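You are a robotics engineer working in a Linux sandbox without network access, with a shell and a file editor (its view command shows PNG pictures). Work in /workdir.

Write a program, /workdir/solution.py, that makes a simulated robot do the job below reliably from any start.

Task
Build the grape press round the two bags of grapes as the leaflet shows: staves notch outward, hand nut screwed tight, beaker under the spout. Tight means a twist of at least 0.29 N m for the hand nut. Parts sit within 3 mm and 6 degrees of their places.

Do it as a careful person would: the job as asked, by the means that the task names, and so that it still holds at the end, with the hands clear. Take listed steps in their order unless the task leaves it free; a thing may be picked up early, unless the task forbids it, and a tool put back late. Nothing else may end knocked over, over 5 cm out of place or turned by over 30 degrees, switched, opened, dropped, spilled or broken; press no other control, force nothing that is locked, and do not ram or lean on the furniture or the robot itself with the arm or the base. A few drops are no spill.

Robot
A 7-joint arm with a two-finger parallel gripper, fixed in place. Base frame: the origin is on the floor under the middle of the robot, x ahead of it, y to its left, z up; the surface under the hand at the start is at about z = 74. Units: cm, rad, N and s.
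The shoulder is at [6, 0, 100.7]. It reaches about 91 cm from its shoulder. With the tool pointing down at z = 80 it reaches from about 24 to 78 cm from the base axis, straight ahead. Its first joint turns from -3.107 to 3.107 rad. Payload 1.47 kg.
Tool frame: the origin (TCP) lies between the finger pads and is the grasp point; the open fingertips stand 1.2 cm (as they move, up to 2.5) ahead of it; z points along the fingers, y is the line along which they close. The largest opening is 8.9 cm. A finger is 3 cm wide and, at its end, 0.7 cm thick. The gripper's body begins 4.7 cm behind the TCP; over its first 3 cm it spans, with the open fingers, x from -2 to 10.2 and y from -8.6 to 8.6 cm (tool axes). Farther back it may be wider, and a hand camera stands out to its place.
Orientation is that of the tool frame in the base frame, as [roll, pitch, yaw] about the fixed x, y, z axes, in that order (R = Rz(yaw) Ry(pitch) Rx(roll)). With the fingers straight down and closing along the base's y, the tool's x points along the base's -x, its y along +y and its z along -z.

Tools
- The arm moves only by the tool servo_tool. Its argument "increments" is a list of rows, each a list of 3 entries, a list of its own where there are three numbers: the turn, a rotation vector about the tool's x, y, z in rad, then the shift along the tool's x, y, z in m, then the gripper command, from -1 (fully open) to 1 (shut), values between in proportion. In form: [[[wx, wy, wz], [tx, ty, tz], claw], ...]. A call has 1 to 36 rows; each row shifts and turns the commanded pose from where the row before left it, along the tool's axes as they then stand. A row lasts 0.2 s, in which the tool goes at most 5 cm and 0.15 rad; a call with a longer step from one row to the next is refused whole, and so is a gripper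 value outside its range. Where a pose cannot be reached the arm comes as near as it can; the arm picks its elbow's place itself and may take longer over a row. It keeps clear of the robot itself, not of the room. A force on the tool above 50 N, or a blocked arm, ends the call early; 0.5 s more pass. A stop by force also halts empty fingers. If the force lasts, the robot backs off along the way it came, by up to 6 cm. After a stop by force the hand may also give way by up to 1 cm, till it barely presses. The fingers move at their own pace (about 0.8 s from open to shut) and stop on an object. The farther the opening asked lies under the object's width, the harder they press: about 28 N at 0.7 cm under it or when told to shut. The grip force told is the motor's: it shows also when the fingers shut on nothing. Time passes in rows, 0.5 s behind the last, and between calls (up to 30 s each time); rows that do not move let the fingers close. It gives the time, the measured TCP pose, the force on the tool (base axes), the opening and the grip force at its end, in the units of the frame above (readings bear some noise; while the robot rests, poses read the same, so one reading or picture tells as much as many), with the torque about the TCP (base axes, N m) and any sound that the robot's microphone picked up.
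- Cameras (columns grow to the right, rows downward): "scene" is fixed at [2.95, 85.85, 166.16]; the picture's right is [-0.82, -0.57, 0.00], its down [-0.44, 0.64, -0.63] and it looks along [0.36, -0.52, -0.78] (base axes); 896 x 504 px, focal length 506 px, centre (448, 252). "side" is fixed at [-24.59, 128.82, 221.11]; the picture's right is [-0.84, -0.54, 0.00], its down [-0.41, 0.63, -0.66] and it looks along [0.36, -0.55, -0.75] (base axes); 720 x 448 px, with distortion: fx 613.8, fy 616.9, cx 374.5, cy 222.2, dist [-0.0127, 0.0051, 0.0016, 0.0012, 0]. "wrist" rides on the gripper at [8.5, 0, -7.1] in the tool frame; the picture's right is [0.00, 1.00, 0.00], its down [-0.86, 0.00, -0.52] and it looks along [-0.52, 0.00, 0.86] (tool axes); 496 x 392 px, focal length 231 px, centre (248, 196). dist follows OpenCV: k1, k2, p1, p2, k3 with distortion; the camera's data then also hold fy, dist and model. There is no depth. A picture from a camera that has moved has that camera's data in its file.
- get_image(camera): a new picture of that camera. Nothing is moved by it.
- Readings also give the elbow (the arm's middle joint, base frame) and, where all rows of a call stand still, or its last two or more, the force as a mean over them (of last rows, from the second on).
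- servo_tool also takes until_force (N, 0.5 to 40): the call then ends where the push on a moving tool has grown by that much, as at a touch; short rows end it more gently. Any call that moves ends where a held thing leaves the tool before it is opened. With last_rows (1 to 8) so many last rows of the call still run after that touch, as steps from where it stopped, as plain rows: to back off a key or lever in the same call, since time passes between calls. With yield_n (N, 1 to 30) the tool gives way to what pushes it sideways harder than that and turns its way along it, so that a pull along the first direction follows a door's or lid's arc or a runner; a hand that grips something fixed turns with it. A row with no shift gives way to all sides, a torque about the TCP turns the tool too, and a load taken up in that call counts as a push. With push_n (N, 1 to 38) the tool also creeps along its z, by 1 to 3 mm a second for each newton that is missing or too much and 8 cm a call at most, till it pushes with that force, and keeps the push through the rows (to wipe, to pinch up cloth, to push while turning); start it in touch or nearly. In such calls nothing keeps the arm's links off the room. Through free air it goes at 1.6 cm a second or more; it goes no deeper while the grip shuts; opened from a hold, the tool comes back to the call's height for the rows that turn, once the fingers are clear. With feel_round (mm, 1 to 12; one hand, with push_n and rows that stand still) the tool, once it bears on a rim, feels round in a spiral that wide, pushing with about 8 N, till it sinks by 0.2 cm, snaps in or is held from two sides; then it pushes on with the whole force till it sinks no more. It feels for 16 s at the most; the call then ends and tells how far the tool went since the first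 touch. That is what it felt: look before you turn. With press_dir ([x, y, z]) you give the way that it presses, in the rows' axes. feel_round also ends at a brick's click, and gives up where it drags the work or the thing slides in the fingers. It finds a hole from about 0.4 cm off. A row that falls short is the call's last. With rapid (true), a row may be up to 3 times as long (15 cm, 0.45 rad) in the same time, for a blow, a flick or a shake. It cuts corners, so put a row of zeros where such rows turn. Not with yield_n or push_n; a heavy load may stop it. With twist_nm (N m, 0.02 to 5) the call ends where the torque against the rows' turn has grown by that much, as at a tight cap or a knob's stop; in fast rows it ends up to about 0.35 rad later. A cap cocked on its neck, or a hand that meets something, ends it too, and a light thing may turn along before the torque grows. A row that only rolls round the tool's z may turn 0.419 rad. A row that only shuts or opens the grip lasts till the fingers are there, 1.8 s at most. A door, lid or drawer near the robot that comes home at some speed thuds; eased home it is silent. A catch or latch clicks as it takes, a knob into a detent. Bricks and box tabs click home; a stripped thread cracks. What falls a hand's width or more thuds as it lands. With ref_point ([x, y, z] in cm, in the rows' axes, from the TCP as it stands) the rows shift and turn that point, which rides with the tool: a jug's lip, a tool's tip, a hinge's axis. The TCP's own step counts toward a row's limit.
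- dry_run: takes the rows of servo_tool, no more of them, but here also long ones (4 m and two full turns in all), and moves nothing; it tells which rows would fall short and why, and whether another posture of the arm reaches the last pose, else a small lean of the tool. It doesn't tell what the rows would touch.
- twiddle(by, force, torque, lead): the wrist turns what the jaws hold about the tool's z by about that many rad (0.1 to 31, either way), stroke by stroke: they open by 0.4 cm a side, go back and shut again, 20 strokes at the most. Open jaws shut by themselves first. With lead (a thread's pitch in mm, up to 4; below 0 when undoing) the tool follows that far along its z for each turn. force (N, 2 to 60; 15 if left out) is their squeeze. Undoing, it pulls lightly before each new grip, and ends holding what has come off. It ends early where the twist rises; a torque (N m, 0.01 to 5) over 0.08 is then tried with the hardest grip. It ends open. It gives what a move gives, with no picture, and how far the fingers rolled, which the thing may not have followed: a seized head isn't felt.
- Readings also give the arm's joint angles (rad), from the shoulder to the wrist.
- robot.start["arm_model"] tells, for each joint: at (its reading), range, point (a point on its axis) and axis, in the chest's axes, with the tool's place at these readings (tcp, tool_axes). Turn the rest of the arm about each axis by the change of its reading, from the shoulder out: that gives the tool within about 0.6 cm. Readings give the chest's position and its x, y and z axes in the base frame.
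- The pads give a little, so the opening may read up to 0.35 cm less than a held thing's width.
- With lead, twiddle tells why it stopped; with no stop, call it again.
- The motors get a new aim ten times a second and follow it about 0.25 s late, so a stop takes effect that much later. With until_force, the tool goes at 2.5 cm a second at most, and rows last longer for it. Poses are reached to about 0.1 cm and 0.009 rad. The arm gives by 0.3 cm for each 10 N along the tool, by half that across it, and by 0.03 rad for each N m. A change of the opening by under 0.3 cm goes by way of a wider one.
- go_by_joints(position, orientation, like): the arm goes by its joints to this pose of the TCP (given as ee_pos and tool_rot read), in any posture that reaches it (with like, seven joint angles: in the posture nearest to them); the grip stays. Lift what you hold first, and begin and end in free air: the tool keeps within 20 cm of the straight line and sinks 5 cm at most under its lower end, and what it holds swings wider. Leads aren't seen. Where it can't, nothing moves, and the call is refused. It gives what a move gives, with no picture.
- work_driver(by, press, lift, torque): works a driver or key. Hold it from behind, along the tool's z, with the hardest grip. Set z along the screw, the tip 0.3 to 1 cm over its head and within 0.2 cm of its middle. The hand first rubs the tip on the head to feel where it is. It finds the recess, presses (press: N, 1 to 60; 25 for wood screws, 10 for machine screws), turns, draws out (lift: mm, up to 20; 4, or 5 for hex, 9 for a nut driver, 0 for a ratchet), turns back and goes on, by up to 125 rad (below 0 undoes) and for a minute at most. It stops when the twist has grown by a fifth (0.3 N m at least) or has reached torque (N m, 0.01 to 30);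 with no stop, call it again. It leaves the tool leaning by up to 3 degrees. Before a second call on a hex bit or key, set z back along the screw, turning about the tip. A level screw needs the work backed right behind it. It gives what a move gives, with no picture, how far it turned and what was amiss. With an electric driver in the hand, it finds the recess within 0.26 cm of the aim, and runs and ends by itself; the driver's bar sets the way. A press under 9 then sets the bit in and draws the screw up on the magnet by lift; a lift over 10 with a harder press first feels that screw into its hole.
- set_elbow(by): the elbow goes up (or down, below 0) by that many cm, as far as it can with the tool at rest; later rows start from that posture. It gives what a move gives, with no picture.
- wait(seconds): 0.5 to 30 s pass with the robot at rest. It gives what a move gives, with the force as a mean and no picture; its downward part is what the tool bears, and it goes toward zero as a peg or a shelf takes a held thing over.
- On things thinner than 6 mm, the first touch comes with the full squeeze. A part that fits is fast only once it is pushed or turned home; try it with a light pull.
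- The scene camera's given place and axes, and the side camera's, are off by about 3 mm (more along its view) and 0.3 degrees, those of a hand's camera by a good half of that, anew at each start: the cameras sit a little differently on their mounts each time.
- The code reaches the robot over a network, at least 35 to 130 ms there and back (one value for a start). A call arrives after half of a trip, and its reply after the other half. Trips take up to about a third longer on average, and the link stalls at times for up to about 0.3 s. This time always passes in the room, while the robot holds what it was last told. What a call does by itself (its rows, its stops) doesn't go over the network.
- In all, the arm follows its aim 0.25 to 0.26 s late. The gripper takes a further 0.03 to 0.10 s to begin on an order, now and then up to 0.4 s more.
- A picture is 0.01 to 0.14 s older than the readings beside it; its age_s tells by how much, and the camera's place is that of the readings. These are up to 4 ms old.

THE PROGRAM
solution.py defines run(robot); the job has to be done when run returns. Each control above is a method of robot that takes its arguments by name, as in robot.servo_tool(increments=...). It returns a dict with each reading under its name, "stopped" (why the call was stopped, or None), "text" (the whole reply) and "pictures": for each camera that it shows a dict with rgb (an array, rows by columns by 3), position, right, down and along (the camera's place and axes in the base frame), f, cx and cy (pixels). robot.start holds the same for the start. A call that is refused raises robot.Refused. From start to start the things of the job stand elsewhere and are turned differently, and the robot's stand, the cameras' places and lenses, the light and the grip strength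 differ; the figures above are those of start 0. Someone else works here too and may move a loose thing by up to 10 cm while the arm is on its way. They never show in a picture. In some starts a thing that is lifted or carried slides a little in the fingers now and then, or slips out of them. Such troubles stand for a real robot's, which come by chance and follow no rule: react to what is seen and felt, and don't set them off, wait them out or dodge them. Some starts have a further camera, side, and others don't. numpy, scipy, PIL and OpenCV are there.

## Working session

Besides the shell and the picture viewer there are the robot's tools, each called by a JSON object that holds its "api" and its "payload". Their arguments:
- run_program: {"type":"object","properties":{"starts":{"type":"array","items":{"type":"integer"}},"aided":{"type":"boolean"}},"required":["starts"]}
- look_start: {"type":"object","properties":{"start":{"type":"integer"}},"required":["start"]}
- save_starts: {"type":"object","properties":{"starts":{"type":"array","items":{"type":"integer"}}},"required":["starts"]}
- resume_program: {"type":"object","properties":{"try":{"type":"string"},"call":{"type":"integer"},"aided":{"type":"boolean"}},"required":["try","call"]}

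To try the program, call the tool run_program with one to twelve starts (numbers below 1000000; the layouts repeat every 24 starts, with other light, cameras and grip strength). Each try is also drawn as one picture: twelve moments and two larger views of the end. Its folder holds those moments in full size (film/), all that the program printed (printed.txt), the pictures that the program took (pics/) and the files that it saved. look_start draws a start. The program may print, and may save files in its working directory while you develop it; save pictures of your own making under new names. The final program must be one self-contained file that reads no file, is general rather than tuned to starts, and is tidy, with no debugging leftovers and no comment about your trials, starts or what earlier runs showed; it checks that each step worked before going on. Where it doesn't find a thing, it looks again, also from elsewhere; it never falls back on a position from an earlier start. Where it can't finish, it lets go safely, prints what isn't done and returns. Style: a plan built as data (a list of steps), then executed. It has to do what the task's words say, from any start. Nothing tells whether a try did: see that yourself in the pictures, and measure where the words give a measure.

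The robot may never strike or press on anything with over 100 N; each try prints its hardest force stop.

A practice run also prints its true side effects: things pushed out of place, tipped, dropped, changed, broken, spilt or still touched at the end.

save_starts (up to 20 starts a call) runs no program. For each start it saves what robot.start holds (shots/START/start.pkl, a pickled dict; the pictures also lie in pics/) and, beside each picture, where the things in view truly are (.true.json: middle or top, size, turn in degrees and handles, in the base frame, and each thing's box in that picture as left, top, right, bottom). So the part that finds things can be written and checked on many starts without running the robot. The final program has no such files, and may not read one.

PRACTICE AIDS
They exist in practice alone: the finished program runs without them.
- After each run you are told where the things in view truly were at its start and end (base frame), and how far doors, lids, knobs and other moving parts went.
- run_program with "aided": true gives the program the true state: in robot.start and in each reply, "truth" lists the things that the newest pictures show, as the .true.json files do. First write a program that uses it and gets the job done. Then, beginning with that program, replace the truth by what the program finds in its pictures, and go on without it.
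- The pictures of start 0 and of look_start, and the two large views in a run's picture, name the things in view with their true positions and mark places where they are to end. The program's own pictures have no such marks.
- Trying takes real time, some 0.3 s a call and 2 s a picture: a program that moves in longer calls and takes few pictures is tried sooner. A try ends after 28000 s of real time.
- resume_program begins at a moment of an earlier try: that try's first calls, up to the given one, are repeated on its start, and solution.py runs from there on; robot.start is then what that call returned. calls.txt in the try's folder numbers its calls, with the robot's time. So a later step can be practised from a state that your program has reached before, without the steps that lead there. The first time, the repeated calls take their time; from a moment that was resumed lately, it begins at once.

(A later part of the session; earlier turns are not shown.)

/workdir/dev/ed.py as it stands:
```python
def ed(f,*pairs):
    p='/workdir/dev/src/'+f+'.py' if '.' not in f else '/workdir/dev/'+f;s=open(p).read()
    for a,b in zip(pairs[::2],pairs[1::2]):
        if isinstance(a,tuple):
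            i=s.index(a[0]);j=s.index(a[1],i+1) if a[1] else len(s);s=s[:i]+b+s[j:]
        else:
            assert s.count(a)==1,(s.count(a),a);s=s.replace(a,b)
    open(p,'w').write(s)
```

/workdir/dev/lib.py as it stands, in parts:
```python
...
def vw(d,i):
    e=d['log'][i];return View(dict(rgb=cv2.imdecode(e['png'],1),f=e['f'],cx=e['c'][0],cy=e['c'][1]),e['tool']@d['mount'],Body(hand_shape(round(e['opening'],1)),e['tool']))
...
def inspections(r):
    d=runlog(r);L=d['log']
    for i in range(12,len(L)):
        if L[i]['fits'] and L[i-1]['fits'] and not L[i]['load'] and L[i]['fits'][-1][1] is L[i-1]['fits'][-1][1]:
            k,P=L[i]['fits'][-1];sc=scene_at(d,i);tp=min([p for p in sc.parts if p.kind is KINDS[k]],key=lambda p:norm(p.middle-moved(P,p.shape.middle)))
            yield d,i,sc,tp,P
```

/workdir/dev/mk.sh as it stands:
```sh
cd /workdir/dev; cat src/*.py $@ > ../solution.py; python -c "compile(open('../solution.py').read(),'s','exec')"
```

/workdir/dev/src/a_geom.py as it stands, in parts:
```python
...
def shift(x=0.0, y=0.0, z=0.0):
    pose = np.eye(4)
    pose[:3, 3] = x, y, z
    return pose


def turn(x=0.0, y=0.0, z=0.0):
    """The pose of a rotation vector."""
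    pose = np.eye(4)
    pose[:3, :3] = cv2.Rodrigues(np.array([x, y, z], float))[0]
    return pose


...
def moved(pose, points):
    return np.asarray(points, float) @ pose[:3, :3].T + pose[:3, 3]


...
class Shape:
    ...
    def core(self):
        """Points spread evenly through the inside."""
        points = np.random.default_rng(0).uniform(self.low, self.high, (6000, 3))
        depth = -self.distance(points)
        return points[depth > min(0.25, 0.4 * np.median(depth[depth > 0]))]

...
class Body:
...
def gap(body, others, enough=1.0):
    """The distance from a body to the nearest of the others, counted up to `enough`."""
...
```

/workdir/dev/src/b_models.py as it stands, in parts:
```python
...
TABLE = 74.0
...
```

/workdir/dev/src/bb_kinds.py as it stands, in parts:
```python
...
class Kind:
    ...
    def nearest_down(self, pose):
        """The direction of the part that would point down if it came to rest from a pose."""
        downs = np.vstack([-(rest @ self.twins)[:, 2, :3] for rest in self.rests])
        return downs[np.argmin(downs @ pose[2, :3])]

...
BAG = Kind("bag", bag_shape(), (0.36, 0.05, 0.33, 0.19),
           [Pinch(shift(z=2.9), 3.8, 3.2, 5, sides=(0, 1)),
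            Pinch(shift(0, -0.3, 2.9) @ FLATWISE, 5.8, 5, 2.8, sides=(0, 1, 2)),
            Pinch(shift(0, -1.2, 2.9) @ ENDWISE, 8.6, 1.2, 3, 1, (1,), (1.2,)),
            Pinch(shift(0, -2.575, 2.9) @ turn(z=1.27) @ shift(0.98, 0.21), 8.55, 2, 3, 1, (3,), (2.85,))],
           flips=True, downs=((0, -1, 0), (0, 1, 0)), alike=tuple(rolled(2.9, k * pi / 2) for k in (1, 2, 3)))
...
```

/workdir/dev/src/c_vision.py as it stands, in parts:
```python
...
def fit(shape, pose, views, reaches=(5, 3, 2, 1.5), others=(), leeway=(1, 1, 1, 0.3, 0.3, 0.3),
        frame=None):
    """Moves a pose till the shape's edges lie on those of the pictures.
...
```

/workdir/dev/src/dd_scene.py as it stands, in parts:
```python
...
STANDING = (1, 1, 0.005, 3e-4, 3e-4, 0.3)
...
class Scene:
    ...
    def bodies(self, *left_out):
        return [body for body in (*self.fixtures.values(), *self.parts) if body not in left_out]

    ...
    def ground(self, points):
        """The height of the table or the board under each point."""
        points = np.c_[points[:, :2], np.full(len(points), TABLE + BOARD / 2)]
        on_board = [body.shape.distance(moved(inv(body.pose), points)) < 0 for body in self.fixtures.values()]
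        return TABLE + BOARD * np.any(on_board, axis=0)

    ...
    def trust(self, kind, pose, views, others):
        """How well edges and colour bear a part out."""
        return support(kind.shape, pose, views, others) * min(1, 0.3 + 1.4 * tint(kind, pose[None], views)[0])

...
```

```bash
cd /workdir/dev; export OMP_NUM_THREADS=1 OPENBLAS_NUM_THREADS=1; cat > t30.py <<'EOF'
from lib import *
np.set_printoptions(precision=2,suppress=True,linewidth=200)
for r in sorted(glob.glob('/workdir/runs/02[256]_start*')):
    r=r.split('/')[-1]
    if r[-2:] in('64','70','71'): continue
    for d,i,sc,tp,P in inspections(r):
        kind=tp.kind;flat=P[:3,:3]@kind.nearest_down(P);tilt=np.arccos(np.clip(-flat[2],-1,1))
        if 0.004<tilt<0.23 and Body(kind.shape,P).lowest<TABLE+2:
            views=[vw(d,i-1),vw(d,i)];others=sc.bodies(tp);pose=P
            middle = moved(pose, kind.shape.middle)
            laid = shift(*middle) @ turn(*np.cross(flat, [0, 0, -1])) @ shift(*-middle) @ pose
            g=sc.ground(moved(pose, kind.shape.core[:40]));g2=sc.ground(moved(pose, kind.shape.corners))
            drop = g.max() - Body(kind.shape, laid).lowest
            laid = fit(kind.shape, shift(z=drop) @ laid, views, (2, 1.5), others, STANDING)
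            print(r,i,kind.name,'tilt %.3f'%tilt,'drop %.2f'%drop,'ground',np.ptp(g),np.ptp(g2),'trust %.2f laid %.2f'%(sc.trust(kind,P,views,others),sc.trust(kind,laid,views,others)),'gap %.2f'%gap(Body(kind.shape,P),[o for o in sc.parts if o is not tp]),moved(inv(sc.press),middle))
EOF
python t30.py
```

```text
022_start48 18 beaker tilt 0.021 drop -0.13 ground 0.0 0.0 trust 0.59 laid 0.53 gap 1.00 [11.42 -0.1   3.53]
022_start48 44 stave tilt 0.015 drop -0.34 ground 0.0 0.0 trust 0.46 laid 0.37 gap 1.00 [-19.2  -15.51   6.05]
022_start48 55 stave tilt 0.040 drop -0.12 ground 0.0 0.0 trust 0.59 laid 0.49 gap 1.00 [-24.7   -8.81   5.82]
022_start48 63 stave tilt 0.028 drop -0.16 ground 0.0 0.0 trust 0.47 laid 0.43 gap 1.00 [-25.37 -15.17   5.87]
022_start48 71 stave tilt 0.090 drop -0.34 ground 0.0 0.0 trust 0.47 laid 0.23 gap 1.00 [-19.73 -15.59   6.04]
022_start48 81 stave tilt 0.090 drop -0.31 ground 0.0 0.0 trust 0.44 laid 0.23 gap 1.00 [-19.77 -15.66   6.02]
022_start48 93 stave tilt 0.095 drop -0.30 ground 0.0 0.0 trust 0.47 laid 0.21 gap 1.00 [-19.75 -15.65   6.  ]
022_start48 105 stave tilt 0.098 drop -0.31 ground 0.0 0.0 trust 0.46 laid 0.23 gap 1.00 [-19.68 -15.65   6.02]
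022_start48 131 stave tilt 0.017 drop -0.27 ground 0.0 0.0 trust 0.49 laid 0.43 gap 1.00 [-31.14  -8.61   5.98]
022_start48 164 stave tilt 0.027 drop -0.13 ground 0.0 0.0 trust 0.51 laid 0.44 gap 1.00 [-37.25  -8.24   5.83]
022_start48 172 stave tilt 0.037 drop -0.21 ground 0.0 0.0 trust 0.56 laid 0.31 gap 1.00 [-37.77 -14.46   5.92]
022_start48 256 hand nut tilt 0.067 drop 1.01 ground 1.0999999999999943 1.0999999999999943 trust 0.65 laid 0.12 gap 1.00 [15.28  9.08  1.9 ]
022_start48 258 hand nut tilt 0.071 drop 1.13 ground 1.0999999999999943 1.0999999999999943 trust 0.63 laid 0.11 gap 1.00 [15.3   9.08  1.79]
022_start48 267 hand nut tilt 0.080 drop 1.07 ground 1.0999999999999943 1.0999999999999943 trust 0.70 laid 0.20 gap 1.00 [15.08 10.27  1.33]
022_start48 269 hand nut tilt 0.085 drop 1.13 ground 1.0999999999999943 1.0999999999999943 trust 0.68 laid 0.29 gap 1.00 [15.06 10.26  1.27]
022_start49 20 bag tilt 0.039 drop 0.17 ground 0.0 0.0 trust 0.76 laid 0.68 gap 1.00 [40.76  2.27  3.83]
022_start49 28 bag tilt 0.178 drop 0.58 ground 1.0999999999999943 1.0999999999999943 trust 0.75 laid 0.29 gap 1.00 [44.72 15.02  3.43]
022_start49 44 stave tilt 0.029 drop -0.04 ground 0.0 0.0 trust 0.63 laid 0.39 gap 1.00 [-19.34 -17.     5.74]
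022_start50 38 bag tilt 0.043 drop 0.18 ground 0.0 0.0 trust 0.82 laid 0.72 gap 1.00 [30.44 -3.12  3.82]
022_start50 40 bag tilt 0.040 drop 0.17 ground 0.0 0.0 trust 0.80 laid 0.71 gap 1.00 [30.42 -3.13  3.83]
022_start50 48 stave tilt 0.005 drop 0.07 ground 0.0 0.0 trust 0.71 laid 0.65 gap 1.00 [-19.31  -6.94   5.63]
022_start50 56 stave tilt 0.047 drop -0.01 ground 0.0 0.0 trust 0.63 laid 0.55 gap 1.00 [-18.99 -13.04   5.71]
022_start50 72 stave tilt 0.012 drop -0.07 ground 0.0 0.0 trust 0.58 laid 0.52 gap 1.00 [-25.55 -13.22   5.77]
022_start50 81 stave tilt 0.027 drop -0.06 ground 0.0 0.0 trust 0.58 laid 0.52 gap 1.00 [-25.54 -13.22   5.76]
022_start50 83 stave tilt 0.023 drop -0.07 ground 0.0 0.0 trust 0.54 laid 0.47 gap 1.00 [-25.5  -13.23   5.77]
022_start50 95 stave tilt 0.031 drop 0.04 ground 0.0 0.0 trust 0.59 laid 0.52 gap 1.00 [-31.8   -7.09   5.67]
022_start50 131 stave tilt 0.207 drop 0.20 ground 1.0999999999999943 1.0999999999999943 trust 0.76 laid 0.41 gap 1.00 [-10.09   0.48   1.36]
022_start50 133 stave tilt 0.208 drop 0.20 ground 1.0999999999999943 1.0999999999999943 trust 0.78 laid 0.40 gap 1.00 [-10.09   0.51   1.36]
022_start50 154 stave tilt 0.010 drop 0.13 ground 0.0 0.0 trust 0.54 laid 0.51 gap 1.00 [-37.86  -7.11   5.58]
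022_start50 218 disc tilt 0.213 drop 0.54 ground 1.0999999999999943 1.0999999999999943 trust 0.82 laid 0.43 gap 1.00 [46.8  -1.05  1.17]
022_start50 234 hand nut tilt 0.166 drop 1.13 ground 1.0999999999999943 1.0999999999999943 trust 0.80 laid 0.16 gap 1.00 [ 30.27 -19.62   1.79]
022_start51 20 bag tilt 0.033 drop 0.14 ground 0.0 0.0 trust 0.76 laid 0.70 gap 1.00 [23.33  7.57  3.85]
022_start51 76 stave tilt 0.030 drop -0.10 ground 0.0 0.0 trust 0.71 laid 0.64 gap 1.00 [-30.66 -16.37   5.8 ]
022_start52 59 stave tilt 0.011 drop -0.06 ground 0.0 0.0 trust 0.61 laid 0.56 gap 1.00 [-17.77 -13.59   5.76]
022_start52 67 stave tilt 0.012 drop -0.07 ground 0.0 0.0 trust 0.60 laid 0.54 gap 1.00 [-23.64  -7.09   5.76]
022_start52 75 stave tilt 0.019 drop -0.06 ground 0.0 0.0 trust 0.66 laid 0.61 gap 1.00 [-23.94 -13.29   5.75]
022_start52 84 stave tilt 0.014 drop -0.09 ground 0.0 0.0 trust 0.65 laid 0.59 gap 1.00 [-29.83  -6.78   5.78]
022_start52 117 hoop tilt 0.128 drop -0.03 ground 1.0999999999999943 1.0999999999999943 trust 0.75 laid 0.45 gap 1.00 [-36.55   9.11   1.93]
022_start53 65 stave tilt 0.024 drop -0.06 ground 0.0 0.0 trust 0.59 laid 0.54 gap 1.00 [-22.84  -7.2    5.76]
022_start53 97 stave tilt 0.023 drop 0.19 ground 0.0 0.0 trust 0.60 laid 0.54 gap 1.00 [-34.91  -8.65   5.51]
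022_start53 105 stave tilt 0.033 drop 0.06 ground 0.0 0.0 trust 0.57 laid 0.53 gap 1.00 [-34.21 -14.78   5.64]
022_start53 188 hand nut tilt 0.013 drop 0.10 ground 0.0 0.0 trust 0.87 laid 0.80 gap 1.00 [ 41.34 -12.44   2.31]
022_start54 28 bag tilt 0.030 drop 0.15 ground 0.0 0.0 trust 0.63 laid 0.58 gap 1.00 [33.27 17.85  2.77]
022_start54 51 stave tilt 0.006 drop 0.11 ground 0.0 0.0 trust 0.53 laid 0.48 gap 1.00 [-19.59 -14.83   5.61]
022_start54 89 stave tilt 0.010 drop 0.12 ground 0.0 0.0 trust 0.71 laid 0.66 gap 1.00 [25.96 -9.89  2.7 ]
022_start54 105 stave tilt 0.029 drop -0.08 ground 0.0 0.0 trust 0.49 laid 0.44 gap 1.00 [-37.96 -16.02   5.8 ]
022_start54 132 half plate tilt 0.203 drop -0.37 ground 0.0 1.0999999999999943 trust 0.62 laid 0.37 gap 1.00 [48.04 -0.48  1.69]
022_start54 173 hand nut tilt 0.020 drop 0.10 ground 0.0 0.0 trust 0.82 laid 0.73 gap 1.00 [26.81  2.09  2.32]
022_start55 18 beaker tilt 0.018 drop -0.12 ground 0.0 0.0 trust 0.71 laid 0.64 gap 1.00 [11.47  0.05  3.52]
022_start55 36 stave tilt 0.033 drop 0.03 ground 0.0 0.0 trust 0.55 laid 0.51 gap 1.00 [-15.95  -6.69   5.68]
022_start55 53 stave tilt 0.013 drop -0.06 ground 0.0 0.0 trust 0.50 laid 0.45 gap 1.00 [-22.41  -6.62   5.76]
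022_start55 158 hand nut tilt 0.054 drop 1.15 ground 1.0999999999999943 1.0999999999999943 trust 0.79 laid 0.18 gap 1.00 [ 25.97 -18.83   1.25]
025_start56 170 hand nut tilt 0.035 drop 1.13 ground 1.0999999999999943 1.0999999999999943 trust 0.86 laid 0.22 gap 1.00 [47.03 -6.25  1.29]
025_start57 21 bag tilt 0.023 drop 0.12 ground 0.0 0.0 trust 0.65 laid 0.57 gap 1.00 [ 9.8  15.91  2.78]
025_start57 31 bag tilt 0.035 drop 0.20 ground 0.0 0.0 trust 0.63 laid 0.54 gap 1.00 [ 9.76 15.97  2.7 ]
025_start57 55 stave tilt 0.018 drop 0.08 ground 0.0 0.0 trust 0.57 laid 0.53 gap 1.00 [-20.27 -15.87   5.63]
025_start57 165 washer tilt 0.019 drop -1.19 ground 0.0 0.0 trust 0.01 laid 0.00 gap 1.00 [ -6.05 -13.87   1.5 ]
025_start57 183 hand nut tilt 0.074 drop 1.17 ground 1.0999999999999943 1.0999999999999943 trust 0.72 laid 0.12 gap 1.00 [41.42 14.02  1.23]
025_start58 28 beaker tilt 0.009 drop -0.08 ground 0.0 0.0 trust 0.73 laid 0.68 gap 1.00 [11.39  0.02  3.48]
025_start58 102 stave tilt 0.057 drop -0.13 ground 0.0 0.0 trust 0.63 laid 0.46 gap 1.00 [-35.54 -14.88   5.82]
025_start58 156 disc tilt 0.030 drop 0.18 ground 0.0 0.0 trust 0.80 laid 0.70 gap 1.00 [28.81  2.96  1.52]
025_start58 172 hand nut tilt 0.004 drop 0.16 ground 0.0 0.0 trust 0.79 laid 0.71 gap 1.00 [  8.37 -20.48   1.14]
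025_start59 22 bag tilt 0.026 drop 0.16 ground 0.0 0.0 trust 0.67 laid 0.60 gap 1.00 [ 14.26 -16.95   2.75]
025_start59 160 block tilt 0.151 drop -0.52 ground 0.0 1.0999999999999943 trust 0.77 laid 0.44 gap 1.00 [36.61 16.39  1.63]
025_start60 104 stave tilt 0.050 drop -0.15 ground 0.0 0.0 trust 0.65 laid 0.39 gap 1.00 [-40.16 -12.3    5.86]
025_start60 154 disc tilt 0.011 drop 0.10 ground 0.0 0.0 trust 0.70 laid 0.64 gap 1.00 [ 27.85 -11.93   1.62]
025_start62 70 stave tilt 0.029 drop 0.13 ground 0.0 0.0 trust 0.62 laid 0.57 gap 1.00 [-28.78  -7.14   5.58]
025_start63 158 hand nut tilt 0.005 drop 0.14 ground 0.0 0.0 trust 0.76 laid 0.70 gap 1.00 [ 50.54 -15.69   1.17]
026_start65 28 beaker tilt 0.017 drop -0.12 ground 0.0 0.0 trust 0.72 laid 0.66 gap 1.00 [11.41  0.04  3.53]
026_start65 165 washer tilt 0.036 drop 0.52 ground 0.0 0.0 trust 0.01 laid 0.00 gap 1.00 [37.01  3.41  0.89]
026_start67 20 bag tilt 0.064 drop 0.18 ground 0.0 1.0999999999999943 trust 0.68 laid 0.55 gap 1.00 [30.35 17.2   2.73]
026_start68 28 bag tilt 0.017 drop 0.14 ground 0.0 0.0 trust 0.66 laid 0.60 gap 1.00 [41.08 17.39  2.78]
026_start68 103 hoop tilt 0.120 drop -0.06 ground 1.0999999999999943 1.0999999999999943 trust 0.73 laid 0.41 gap 1.00 [-34.05   6.5    1.96]
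026_start68 161 hand nut tilt 0.008 drop 0.15 ground 0.0 0.0 trust 0.76 laid 0.70 gap 1.00 [  9.75 -20.76   1.15]
026_start69 26 bag tilt 0.009 drop 0.22 ground 0.0 0.0 trust 0.79 laid 0.69 gap 1.00 [37.93 -5.92  3.79]
026_start69 34 bag tilt 0.015 drop 0.45 ground 0.0 0.0 trust 0.37 laid 0.19 gap 1.00 [49.52 -5.13  2.46]
026_start69 37 bag tilt 0.153 drop 1.51 ground 0.0 0.0 trust 0.06 laid 0.03 gap 1.00 [49.41 -5.97  1.4 ]
026_start69 71 stave tilt 0.010 drop -0.07 ground 0.0 0.0 trust 0.69 laid 0.63 gap 1.00 [-24.79  -8.64   5.77]
```

```bash
cd /workdir/dev; export OMP_NUM_THREADS=1 OPENBLAS_NUM_THREADS=1; python - <<'EOF'
from ed import ed
ed('dd_scene','''            if laid_trust > 0.93 * trust:''','''            if laid_trust > (0.78 if kind is BAG and flat[2] < -0.995 else 0.93) * trust:''')
EOF
python mock.py 26 2>&1 | tail -3; sh mk.sh debug.py; cat src/f_plan.py
```

```text
start 26
The press is built and the hand nut is tight.
26 calls 439 cpu 48


# ---------------------------------------------------------------- choosing grips and routes

CRUISE = TABLE + 8.5
EASINGS = ((0, 0), (0, 0.1), (0, 0.2), (2, 0), (2, 0.3), (5, 0), (5, 0.4), (10, 0), (10, 0.4), (16, 0), (-5, 0), (-10, 0))


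def waypoints(way, step=1.5):
    """Points along a way that ends at the origin, from its end outward."""
    corners = np.array([*way, (0, 0, 0)], float)[::-1]
    return np.vstack([np.linspace(a, b, int(norm(b - a) / step) + 1, endpoint=False)
                      for a, b in zip(corners, corners[1:])] + [corners[-1]])


def escape(scene, part, fixed):
    """The way to lift a part: straight up or, from under something fixed, first aside."""
    least = min(gap(part, fixed), 0) - 0.15

    def free(way, margin):
        above = [np.add(way[0], (0, 0, z)) for z in range(0, 14, 2)]
        return (all(gap(part.shifted(offset), fixed) > least for offset in waypoints(way, 0.7))
                and all(gap(part.shifted(offset), fixed) > margin for offset in above))

    outward = bearing(part.middle - scene.press[:3, 3])
    asides = [circle(reach, 1, outward + swing)[0] for reach in (2, 4, 6, 9) for swing in (0, 0.8, -0.8, 1.6, -1.6, pi)]
    ways = (((*aside, 4), (*aside, 0.3)) for aside in asides)
    return LIFT if free(LIFT, least) else next((way for way in ways if free(way, 0.8)), LIFT)


class Holds:
    """What it costs to hold a part at a seat, for each of its twins and grips.

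    The hand has to be free along the seat's way. To pick the part up it also comes in along its fingers.
    A part that is `held` at some width has one grip only, and that may be a closer fit.
    """

    def __init__(self, arm, scene, part, seat, picking=True, held=None, ignored=()):
        self.arm, self.scene, self.picking, self.margin = arm, scene, picking, -0.08 if held else 0.1
        self.seat, self.others = seat, scene.bodies(part, *ignored)
        offsets = np.vstack([waypoints(seat.way), waypoints(seat.way_out)])
        self.offsets = np.unique(offsets[:, ::-1], axis=0)[:, ::-1]
        self.grips, self.widths, self.grip_cost = part.kind.grips
        last = seat.shifted((0, 0, seat.slack))
        self.touchy = self.others if held else [last, *self.others]
        if held:
            self.grips, self.widths, self.grip_cost = inv(part.pose)[None], np.array([held]), np.zeros(1)
        self.poses = last.pose @ part.kind.twins
        tools = self.poses[:, None] @ self.grips
        reach, roll = arm.stretch(tools)
        lean = np.arccos(np.clip(-tools[..., 2, 2], -1, 1))
        self.cost = (0.5 * lean + lean ** 2 + 2 * np.abs(tools[..., 2, 1]) + 0.03 * roll ** 2
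                     + 0.15 * np.maximum(reach - 60, 0) + 2 * np.maximum(roll - 2.6, 0))
        for tool in scene.shunned:
            self.cost += 1.5 * np.exp(-np.sum(((tools - tool) * [2, 2, 2, 0.5]) ** 2, axis=(2, 3)))
        self.cost[(reach > 65) | (lean > 1.35)] = np.inf
        for width in set(self.widths):
            some = np.isfinite(self.cost) & (self.widths == width)
            heights = tools[some][:, 2, :3] @ arm.hand(opening=width).shape.corners.T
            floor = min(seat.lowest, TABLE + BOARD)
            self.cost[some] += np.where(heights.min(axis=1) + tools[some][:, 2, 3] > floor + self.margin - 0.1, 0, np.inf)
        self.least = self.cost.min(axis=0)
        self.openings = np.zeros(self.cost.shape)

    def clearance(self, tool, opening, stations):
        """The least room that the hand has at some stations. Less is needed below than beside it."""
        if self.scene.clearance(self.arm.hand(tool, opening), self.touchy, 0.1) < self.margin - 0.05:
            return -1
        least = 0.3
        for station in stations:
            if least > self.margin:
                least = self.scene.clearance(self.arm.hand(shift(z=0.2) @ station, opening), self.others, least)
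        return least

    def check(self, grip):
        """Looks closely at a grip's cheapest twin and corrects its cost. Tells if that was done before."""
        at = self.cost[:, grip].argmin(), grip
        if self.openings[at]:
            return True
        tool, width = self.poses[at[0]] @ self.grips[grip], self.widths[grip]
        along = [shift(*offset) @ tool for offset in self.offsets]
        inward = [tool @ shift(z=-back) for back in (0, 1.5, 3, 4.5)] if self.picking else []
        self.openings[at] = width + 0.3
        least = self.clearance(tool, self.openings[at], along + [shift(z=z) @ along[-1] for z in (2.5, 5)])
        if least > self.margin and self.picking:
            for spare in (1.6, 1.0, 0.6):
                self.openings[at] = min(width + spare, self.arm.widest)
                room = self.clearance(tool, self.openings[at], inward + [shift(z=z) @ inward[-1] for z in (2.5, 5)])
                if room > 0.15:
                    break
                self.cost[at] += 0.3
            least = min(least, room)
        if least > self.margin and self.in_reach([tool, along[-1], *inward[-1:]]):
            self.cost[at] += 4 * (0.3 - least) - 0.1
        else:
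            self.cost[at] = np.inf
        self.least[grip] = self.cost[:, grip].min()
        return False

    def in_reach(self, tools):
        joints, easy = self.arm.solve(tools)
        return easy.all() and all(self.scene.clearance(ball, self.others) > 0.9 for ball in self.arm.links(joints[0]))

    def hold(self, grip):
        """The tool pose, the part's pose and the fingers' opening for a checked grip."""
        twin = self.cost[:, grip].argmin()
        return self.poses[twin] @ self.grips[grip], self.poses[twin], self.openings[twin, grip]


def shared_grip(start, end):
    """The number of the cheapest grip that serves at both poses, if there is one."""
    while True:
        costs = start.grip_cost + start.least + end.least
        grip = costs.argmin()
        if np.isinf(costs[grip]):
            return None
        if end.check(grip) and start.check(grip):
            return grip


def free_spots(arm, scene, part, near):
    """Level places where a part may be put down near a point, the roomiest within easy reach first."""
    spots, others = scene.spots(2), scene.bodies(part)
    x, y, _ = moved(inv(scene.press), spots).T
    radius = max(part.shape.high - part.shape.middle)
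    room = np.min([y - BENCH_FRONT - 4, SIDE_WALL - 10 - x, x + 42, np.hypot(x - 13, y) - 6], axis=0)
    for body in others:
        points = moved(body.pose, body.shape.frame)
        points = points[isinstance(body, Part) | (points[:, 2] > TABLE + BOARD + 0.3), :2]
        if len(points):
            room = np.minimum(room, KDTree(points).query(spots[:, :2])[0])
        room[body.shape.distance(moved(inv(body.pose), spots + [0, 0, 1.5])) < 0] = 0
        room[norm(spots - body.middle, axis=1) < 6] = 0
    even, wide = (np.mean([scene.ground(spots + [*aside, 0]) == spots[:, 2] for aside in circle(reach, 12)], axis=0)
                  for reach in (3.5, radius))
    costs = (0.04 * norm(spots - near, axis=1) + 0.5 * np.maximum(radius + 7 - room, 0) - 3 * wide
             + 0.3 * np.maximum(np.abs(norm((spots - arm.shoulder)[:, :2], axis=1) - 48) - 10, 0))
    order = np.argsort(costs + np.random.normal(0, 0.1, len(costs)))
    spots = spots[order[((even == 1) & (room > 0.8 * radius))[order]]]
    while len(spots):
        yield spots[0]
        spots = spots[norm(spots - spots[0], axis=1) > 7]


def parking(arm, scene, part, near, rests):
    """Seats near a point where a part may be put down. Staves may go into the rack."""
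    others = [other for other in scene.parts if other is not part]
    strays = [other for other in others if not scene.seat_near(other)]
    for pocket in sorted(scene.pockets, key=lambda pocket: norm(pocket.middle - near)):
        if part.kind is STAVE and gap(pocket, others) > 0.5 and gap(pocket, strays, 4) > 3:
            for side in (0, pi):
                yield Seat(STAVE, pocket.pose @ turn(z=side), pocket.way)

    def steady(seat):
        below = seat.lowest - scene.ground(moved(seat.pose, seat.shape.corners))
        return (below.min() > -0.1 and np.mean(below < 0.1) > 0.75
                and gap(seat.shifted((0, 0, 1)), scene.bodies(part)) > 0.9)

    spots, first = list(free_spots(arm, scene, part, near)), np.random.uniform(0, pi / 4)
    for rest in rests:
        yaws = first + np.arange(0, 2 * pi / (part.kind.folds if abs(rest[2, 2]) > 0.999 else 1) - 0.01, pi / 4)
        groups = ([*filter(steady, (Seat(part.kind, shift(*spot) @ turn(z=yaw) @ rest, ((0, 0, 5), (0, 0, 3)))
                                    for yaw in yaws))] for spot in spots)
        for group in islice(filter(None, groups), 4):
            yield from group


def stopover(arm, scene, part, start, end):
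    """The first of the places where a part must be gripped anew on its way, and the grip that takes it there."""
    stops = [start, end] + [Holds(arm, scene, part, seat)
                            for seat in parking(arm, scene, part, part.middle, part.kind.rests)]
    links, checked, changed = np.zeros((len(stops), len(stops))), {}, range(len(stops))
    while True:
        least = np.array([stop.least for stop in stops])
        for k in changed:
            links[k] = links[:, k] = 5 + (start.grip_cost + least[k] + least).min(axis=1)
        costs, onward = dijkstra(links, indices=1, return_predecessors=True)
        if np.isinf(costs[0]):
            return None
        changed = [0]
        while changed[-1] != 1:
            changed.append(onward[changed[-1]])
        legs = [leg for leg in zip(changed, changed[1:]) if leg not in checked]
        if not legs:
            return stops[changed[1]], shared_grip(start, stops[changed[1]])
        for a, b in legs:
            checked[a, b] = shared_grip(stops[a], stops[b])


def elsewhere(arm, scene, part, start, held=None, righting=False):
    """The first free place to which some grip takes a part, and that grip. At worst it topples there.

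    For `righting` a part, it is set down as nearly upright as can be.
    """
    kind, pose = part.kind, arm.pose @ part.pose if held else part.pose
    rests = kind.rests + [kind.resting(share * kind.nearest_down(pose) - pose[2, :3]) for share in (2.5, 1, 0.4, 0)]
    if righting:
        rests = sorted(kind.tilts, key=lambda rest: np.random.uniform(0, 0.2) - rest[2, 2])
    for seat in parking(arm, scene, part, pose[:3, 3], rests):
        there = Holds(arm, scene, part, seat, False, held)
        grip = shared_grip(start or there, there)
        if grip is not None:
            return there, grip
    return None


def way_into_open(arm, scene, part):
    """Level offsets along which a part can slide to a place where the hand has room."""
    others, offsets = scene.bodies(part), lattice((0, 0), 17, 1, (0,)) @ scene.press[:3, :3].T
    places = part.middle + offsets
    places[:, 2] = scene.ground(places)
    play = np.array([scene.clearance(part.shifted(offset + [0, 0, 0.4]), others, 0.4) for offset in offsets])
    room = np.array([scene.clearance(Body(FUNNEL, shift(*place)), others, 0) for place in places])
    here = len(offsets) // 2
    front = moved(inv(scene.press), places)[:, 1]
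    free = (play > min(play[here], 0) - 0.3) & (front > min(BENCH_FRONT + 5, front[here] - 0.5))
    steps = norm(offsets - offsets[:, None], axis=2)
    lengths, back = dijkstra(steps * (steps < 1.5) * free * (2.2 - 3 * play - 0.2 * room), indices=here,
                             return_predecessors=True)
    too_far = np.maximum(norm((places - arm.shoulder)[:, :2], axis=1) - 62, 0)
    merit = 4 * room - 0.1 * lengths - 0.4 * too_far + np.random.normal(0, 0.2, len(room)) - 9 * (steps[here] < 2)
    way = [merit.argmax()]
    while way[-1] != here:
        way.append(back[way[-1]])
    return offsets[way[::-1]]


def dragging(arm, scene, part):
    """A tool pose with the shut fingertips on top of a part, and the offsets by which they can drag it."""
    random, others, way, drags = np.random.default_rng(), scene.bodies(part), way_into_open(arm, scene, part), {}
    tips = level(rectangle(-1.5, 1.5, -0.7, 0.7), fingertip(0))

    def free(tool):
        stations = [tool, *(shift(z=0.6) @ tool @ shift(z=-back) for back in (0, 2, 4.5))]
        return all(scene.clearance(arm.hand(station, 0), others, 0.4) > 0.35 for station in stations)

    for _ in range(5000):
        column = moved(part.pose, random.choice(part.shape.core)) + np.outer(np.arange(0, 9, 0.05), [0, 0, 1])
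        touch = column[part.shape.distance(moved(inv(part.pose), column)) < 0][-1]
        stance = turn(*random.normal(0, 0.55, 2)) @ turn(z=random.uniform(0, 2 * pi)) @ DOWN
        tool = shift(*touch) @ stance @ shift(*-tips[np.argmin(tips @ stance[2, :3])])
        tools = list(takewhile(free, (shift(*offset) @ tool for offset in way)))
        if len(tools) > 2 and gap(arm.hand(tool, 0), [part]) > -0.1:
            count = np.cumprod(arm.solve(tools)[1] & arm.solve(tools @ shift(z=-5))[1]).sum()
            if count > 2 and all(scene.clearance(ball, others) > 0.9 for ball in arm.links(arm.solve(tool)[0][0])):
                drags[count - norm(touch - part.middle) - 3 * stance[2, 2]] = tool, way[:count]
        if len(drags) > 25:
            break
    if not drags:
        raise Trouble(f"the hand cannot get at the {part.kind.name}")
    return drags[max(drags)]


def laden(arm, pose, load):
    """The hand and its load at a tool pose."""
    return [arm.hand(pose)] + [Body(part.shape, pose @ part.pose) for part in load]


def raised(arm, pose, load, height):
    """As a list, the pose within reach that has hand and load above a height, unless they are there already."""
    rise = height - min(body.lowest for body in laden(arm, pose, load))
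    if rise < 0.5:
        return []
    inward = unit((arm.shoulder - pose[:3, 3]) * [1, 1, 0])
    tries = np.array([shift(*pose[:3, 3] + inward * pull + [0, 0, rise]) @ turn(*np.cross([0, 0, lean], inward))
                      @ shift(*-pose[:3, 3]) @ pose for pull, lean in EASINGS])
    return list(tries[arm.solve(tries)[1]][:1])


def inland(arm, scene, load):
    """As a list, the pose that takes a load away from the bench's edge, as far as there is room for that."""
    def free(pose):
        return arm.solve(pose)[1][0] and all(scene.clearance(body, scene.bodies()) > 0.9
                                             for body in laden(arm, pose, load))

    edge = moved(inv(scene.press), laden(arm, arm.aim, load)[-1].middle)[1] - BENCH_FRONT
    poses = [shift(*scene.press[:3, :3] @ [0, y, 0.3 * y]) @ arm.aim for y in range(1, int(11 - edge))]
    return list(takewhile(free, poses))[1:][-1:]


def route(arm, scene, goal, load):
    """Poses that lead the hand and its load to a goal by the joints, no higher than need be."""
    others = scene.bodies()

    def survey(joints):
        pose = arm.forward(joints[None])[0][0]
        bodies = laden(arm, pose, load)
        room = min(scene.clearance(body, others, 2) for body in bodies + arm.links(joints))
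        return pose, room, min(body.lowest for body in bodies)

    def clear(stops, care):
        ends, rooms, heights = zip(*map(survey, stops[[0, -1]]))
        for a, b in zip(stops, stops[1:]):
            for joints in np.linspace(a, b, int(np.abs(b - a) @ [25, 25, 15, 20, 12, 12, 4]) + 3)[1:]:
                pose, room, height = survey(joints)
                gone, ahead = (care * np.dot(apart(pose, end), [0.2, 1.6]) - 0.2 for end in ends)
                if room < min(1.8 * care, gone + min(rooms[0], 0), ahead) or height < min(CRUISE, *heights) - 0.6:
                    return False
        return True

    for care, height in product((1, 0.35), CRUISE + np.array([0, 4, 8, 12, 15, 19, 24, 30])):
        poses = raised(arm, arm.pose, load, height) + raised(arm, goal, load, height) + [goal]
        joints, easy = arm.solve(poses)
        if easy.all() and clear(np.vstack([arm.joints, joints]), care):
            return poses
    return None


def viewpoints(arm, mount, target, distance, side, slant):
    """Tool poses that show a target from about that side and slant, the best first."""
    wish = np.array([-np.sin(slant) * np.cos(side), -np.sin(slant) * np.sin(side), -np.cos(slant)])
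    outward = bearing(target - arm.shoulder)
    poses, costs = [], []
    for roll, lean, swing, ahead, far in product(np.arange(16) * pi / 8, (-0.25, 0, 0.25, 0.5, 0.75),
                                                 (-0.3, 0, 0.3), (0.45, 0.2), (1, 1.3)):
        pose = turn(z=outward) @ turn(swing, -lean, 0) @ turn(z=roll) @ DOWN
        sight = pose[:3, :3] @ [-np.sin(ahead), 0, np.cos(ahead)]
        poses.append(shift(*(target - sight * distance * far - pose[:3, :3] @ mount[:3, 3])) @ pose)
        costs.append(3 * norm(sight - wish) + 0.6 * np.hypot(lean, swing) + 2 * far)
    joints, easy = arm.solve(poses)
    order = np.argsort(costs + 0.05 * np.abs(joints - arm.joints).max(axis=1))
    return np.array(poses)[order[easy[order]]]
```

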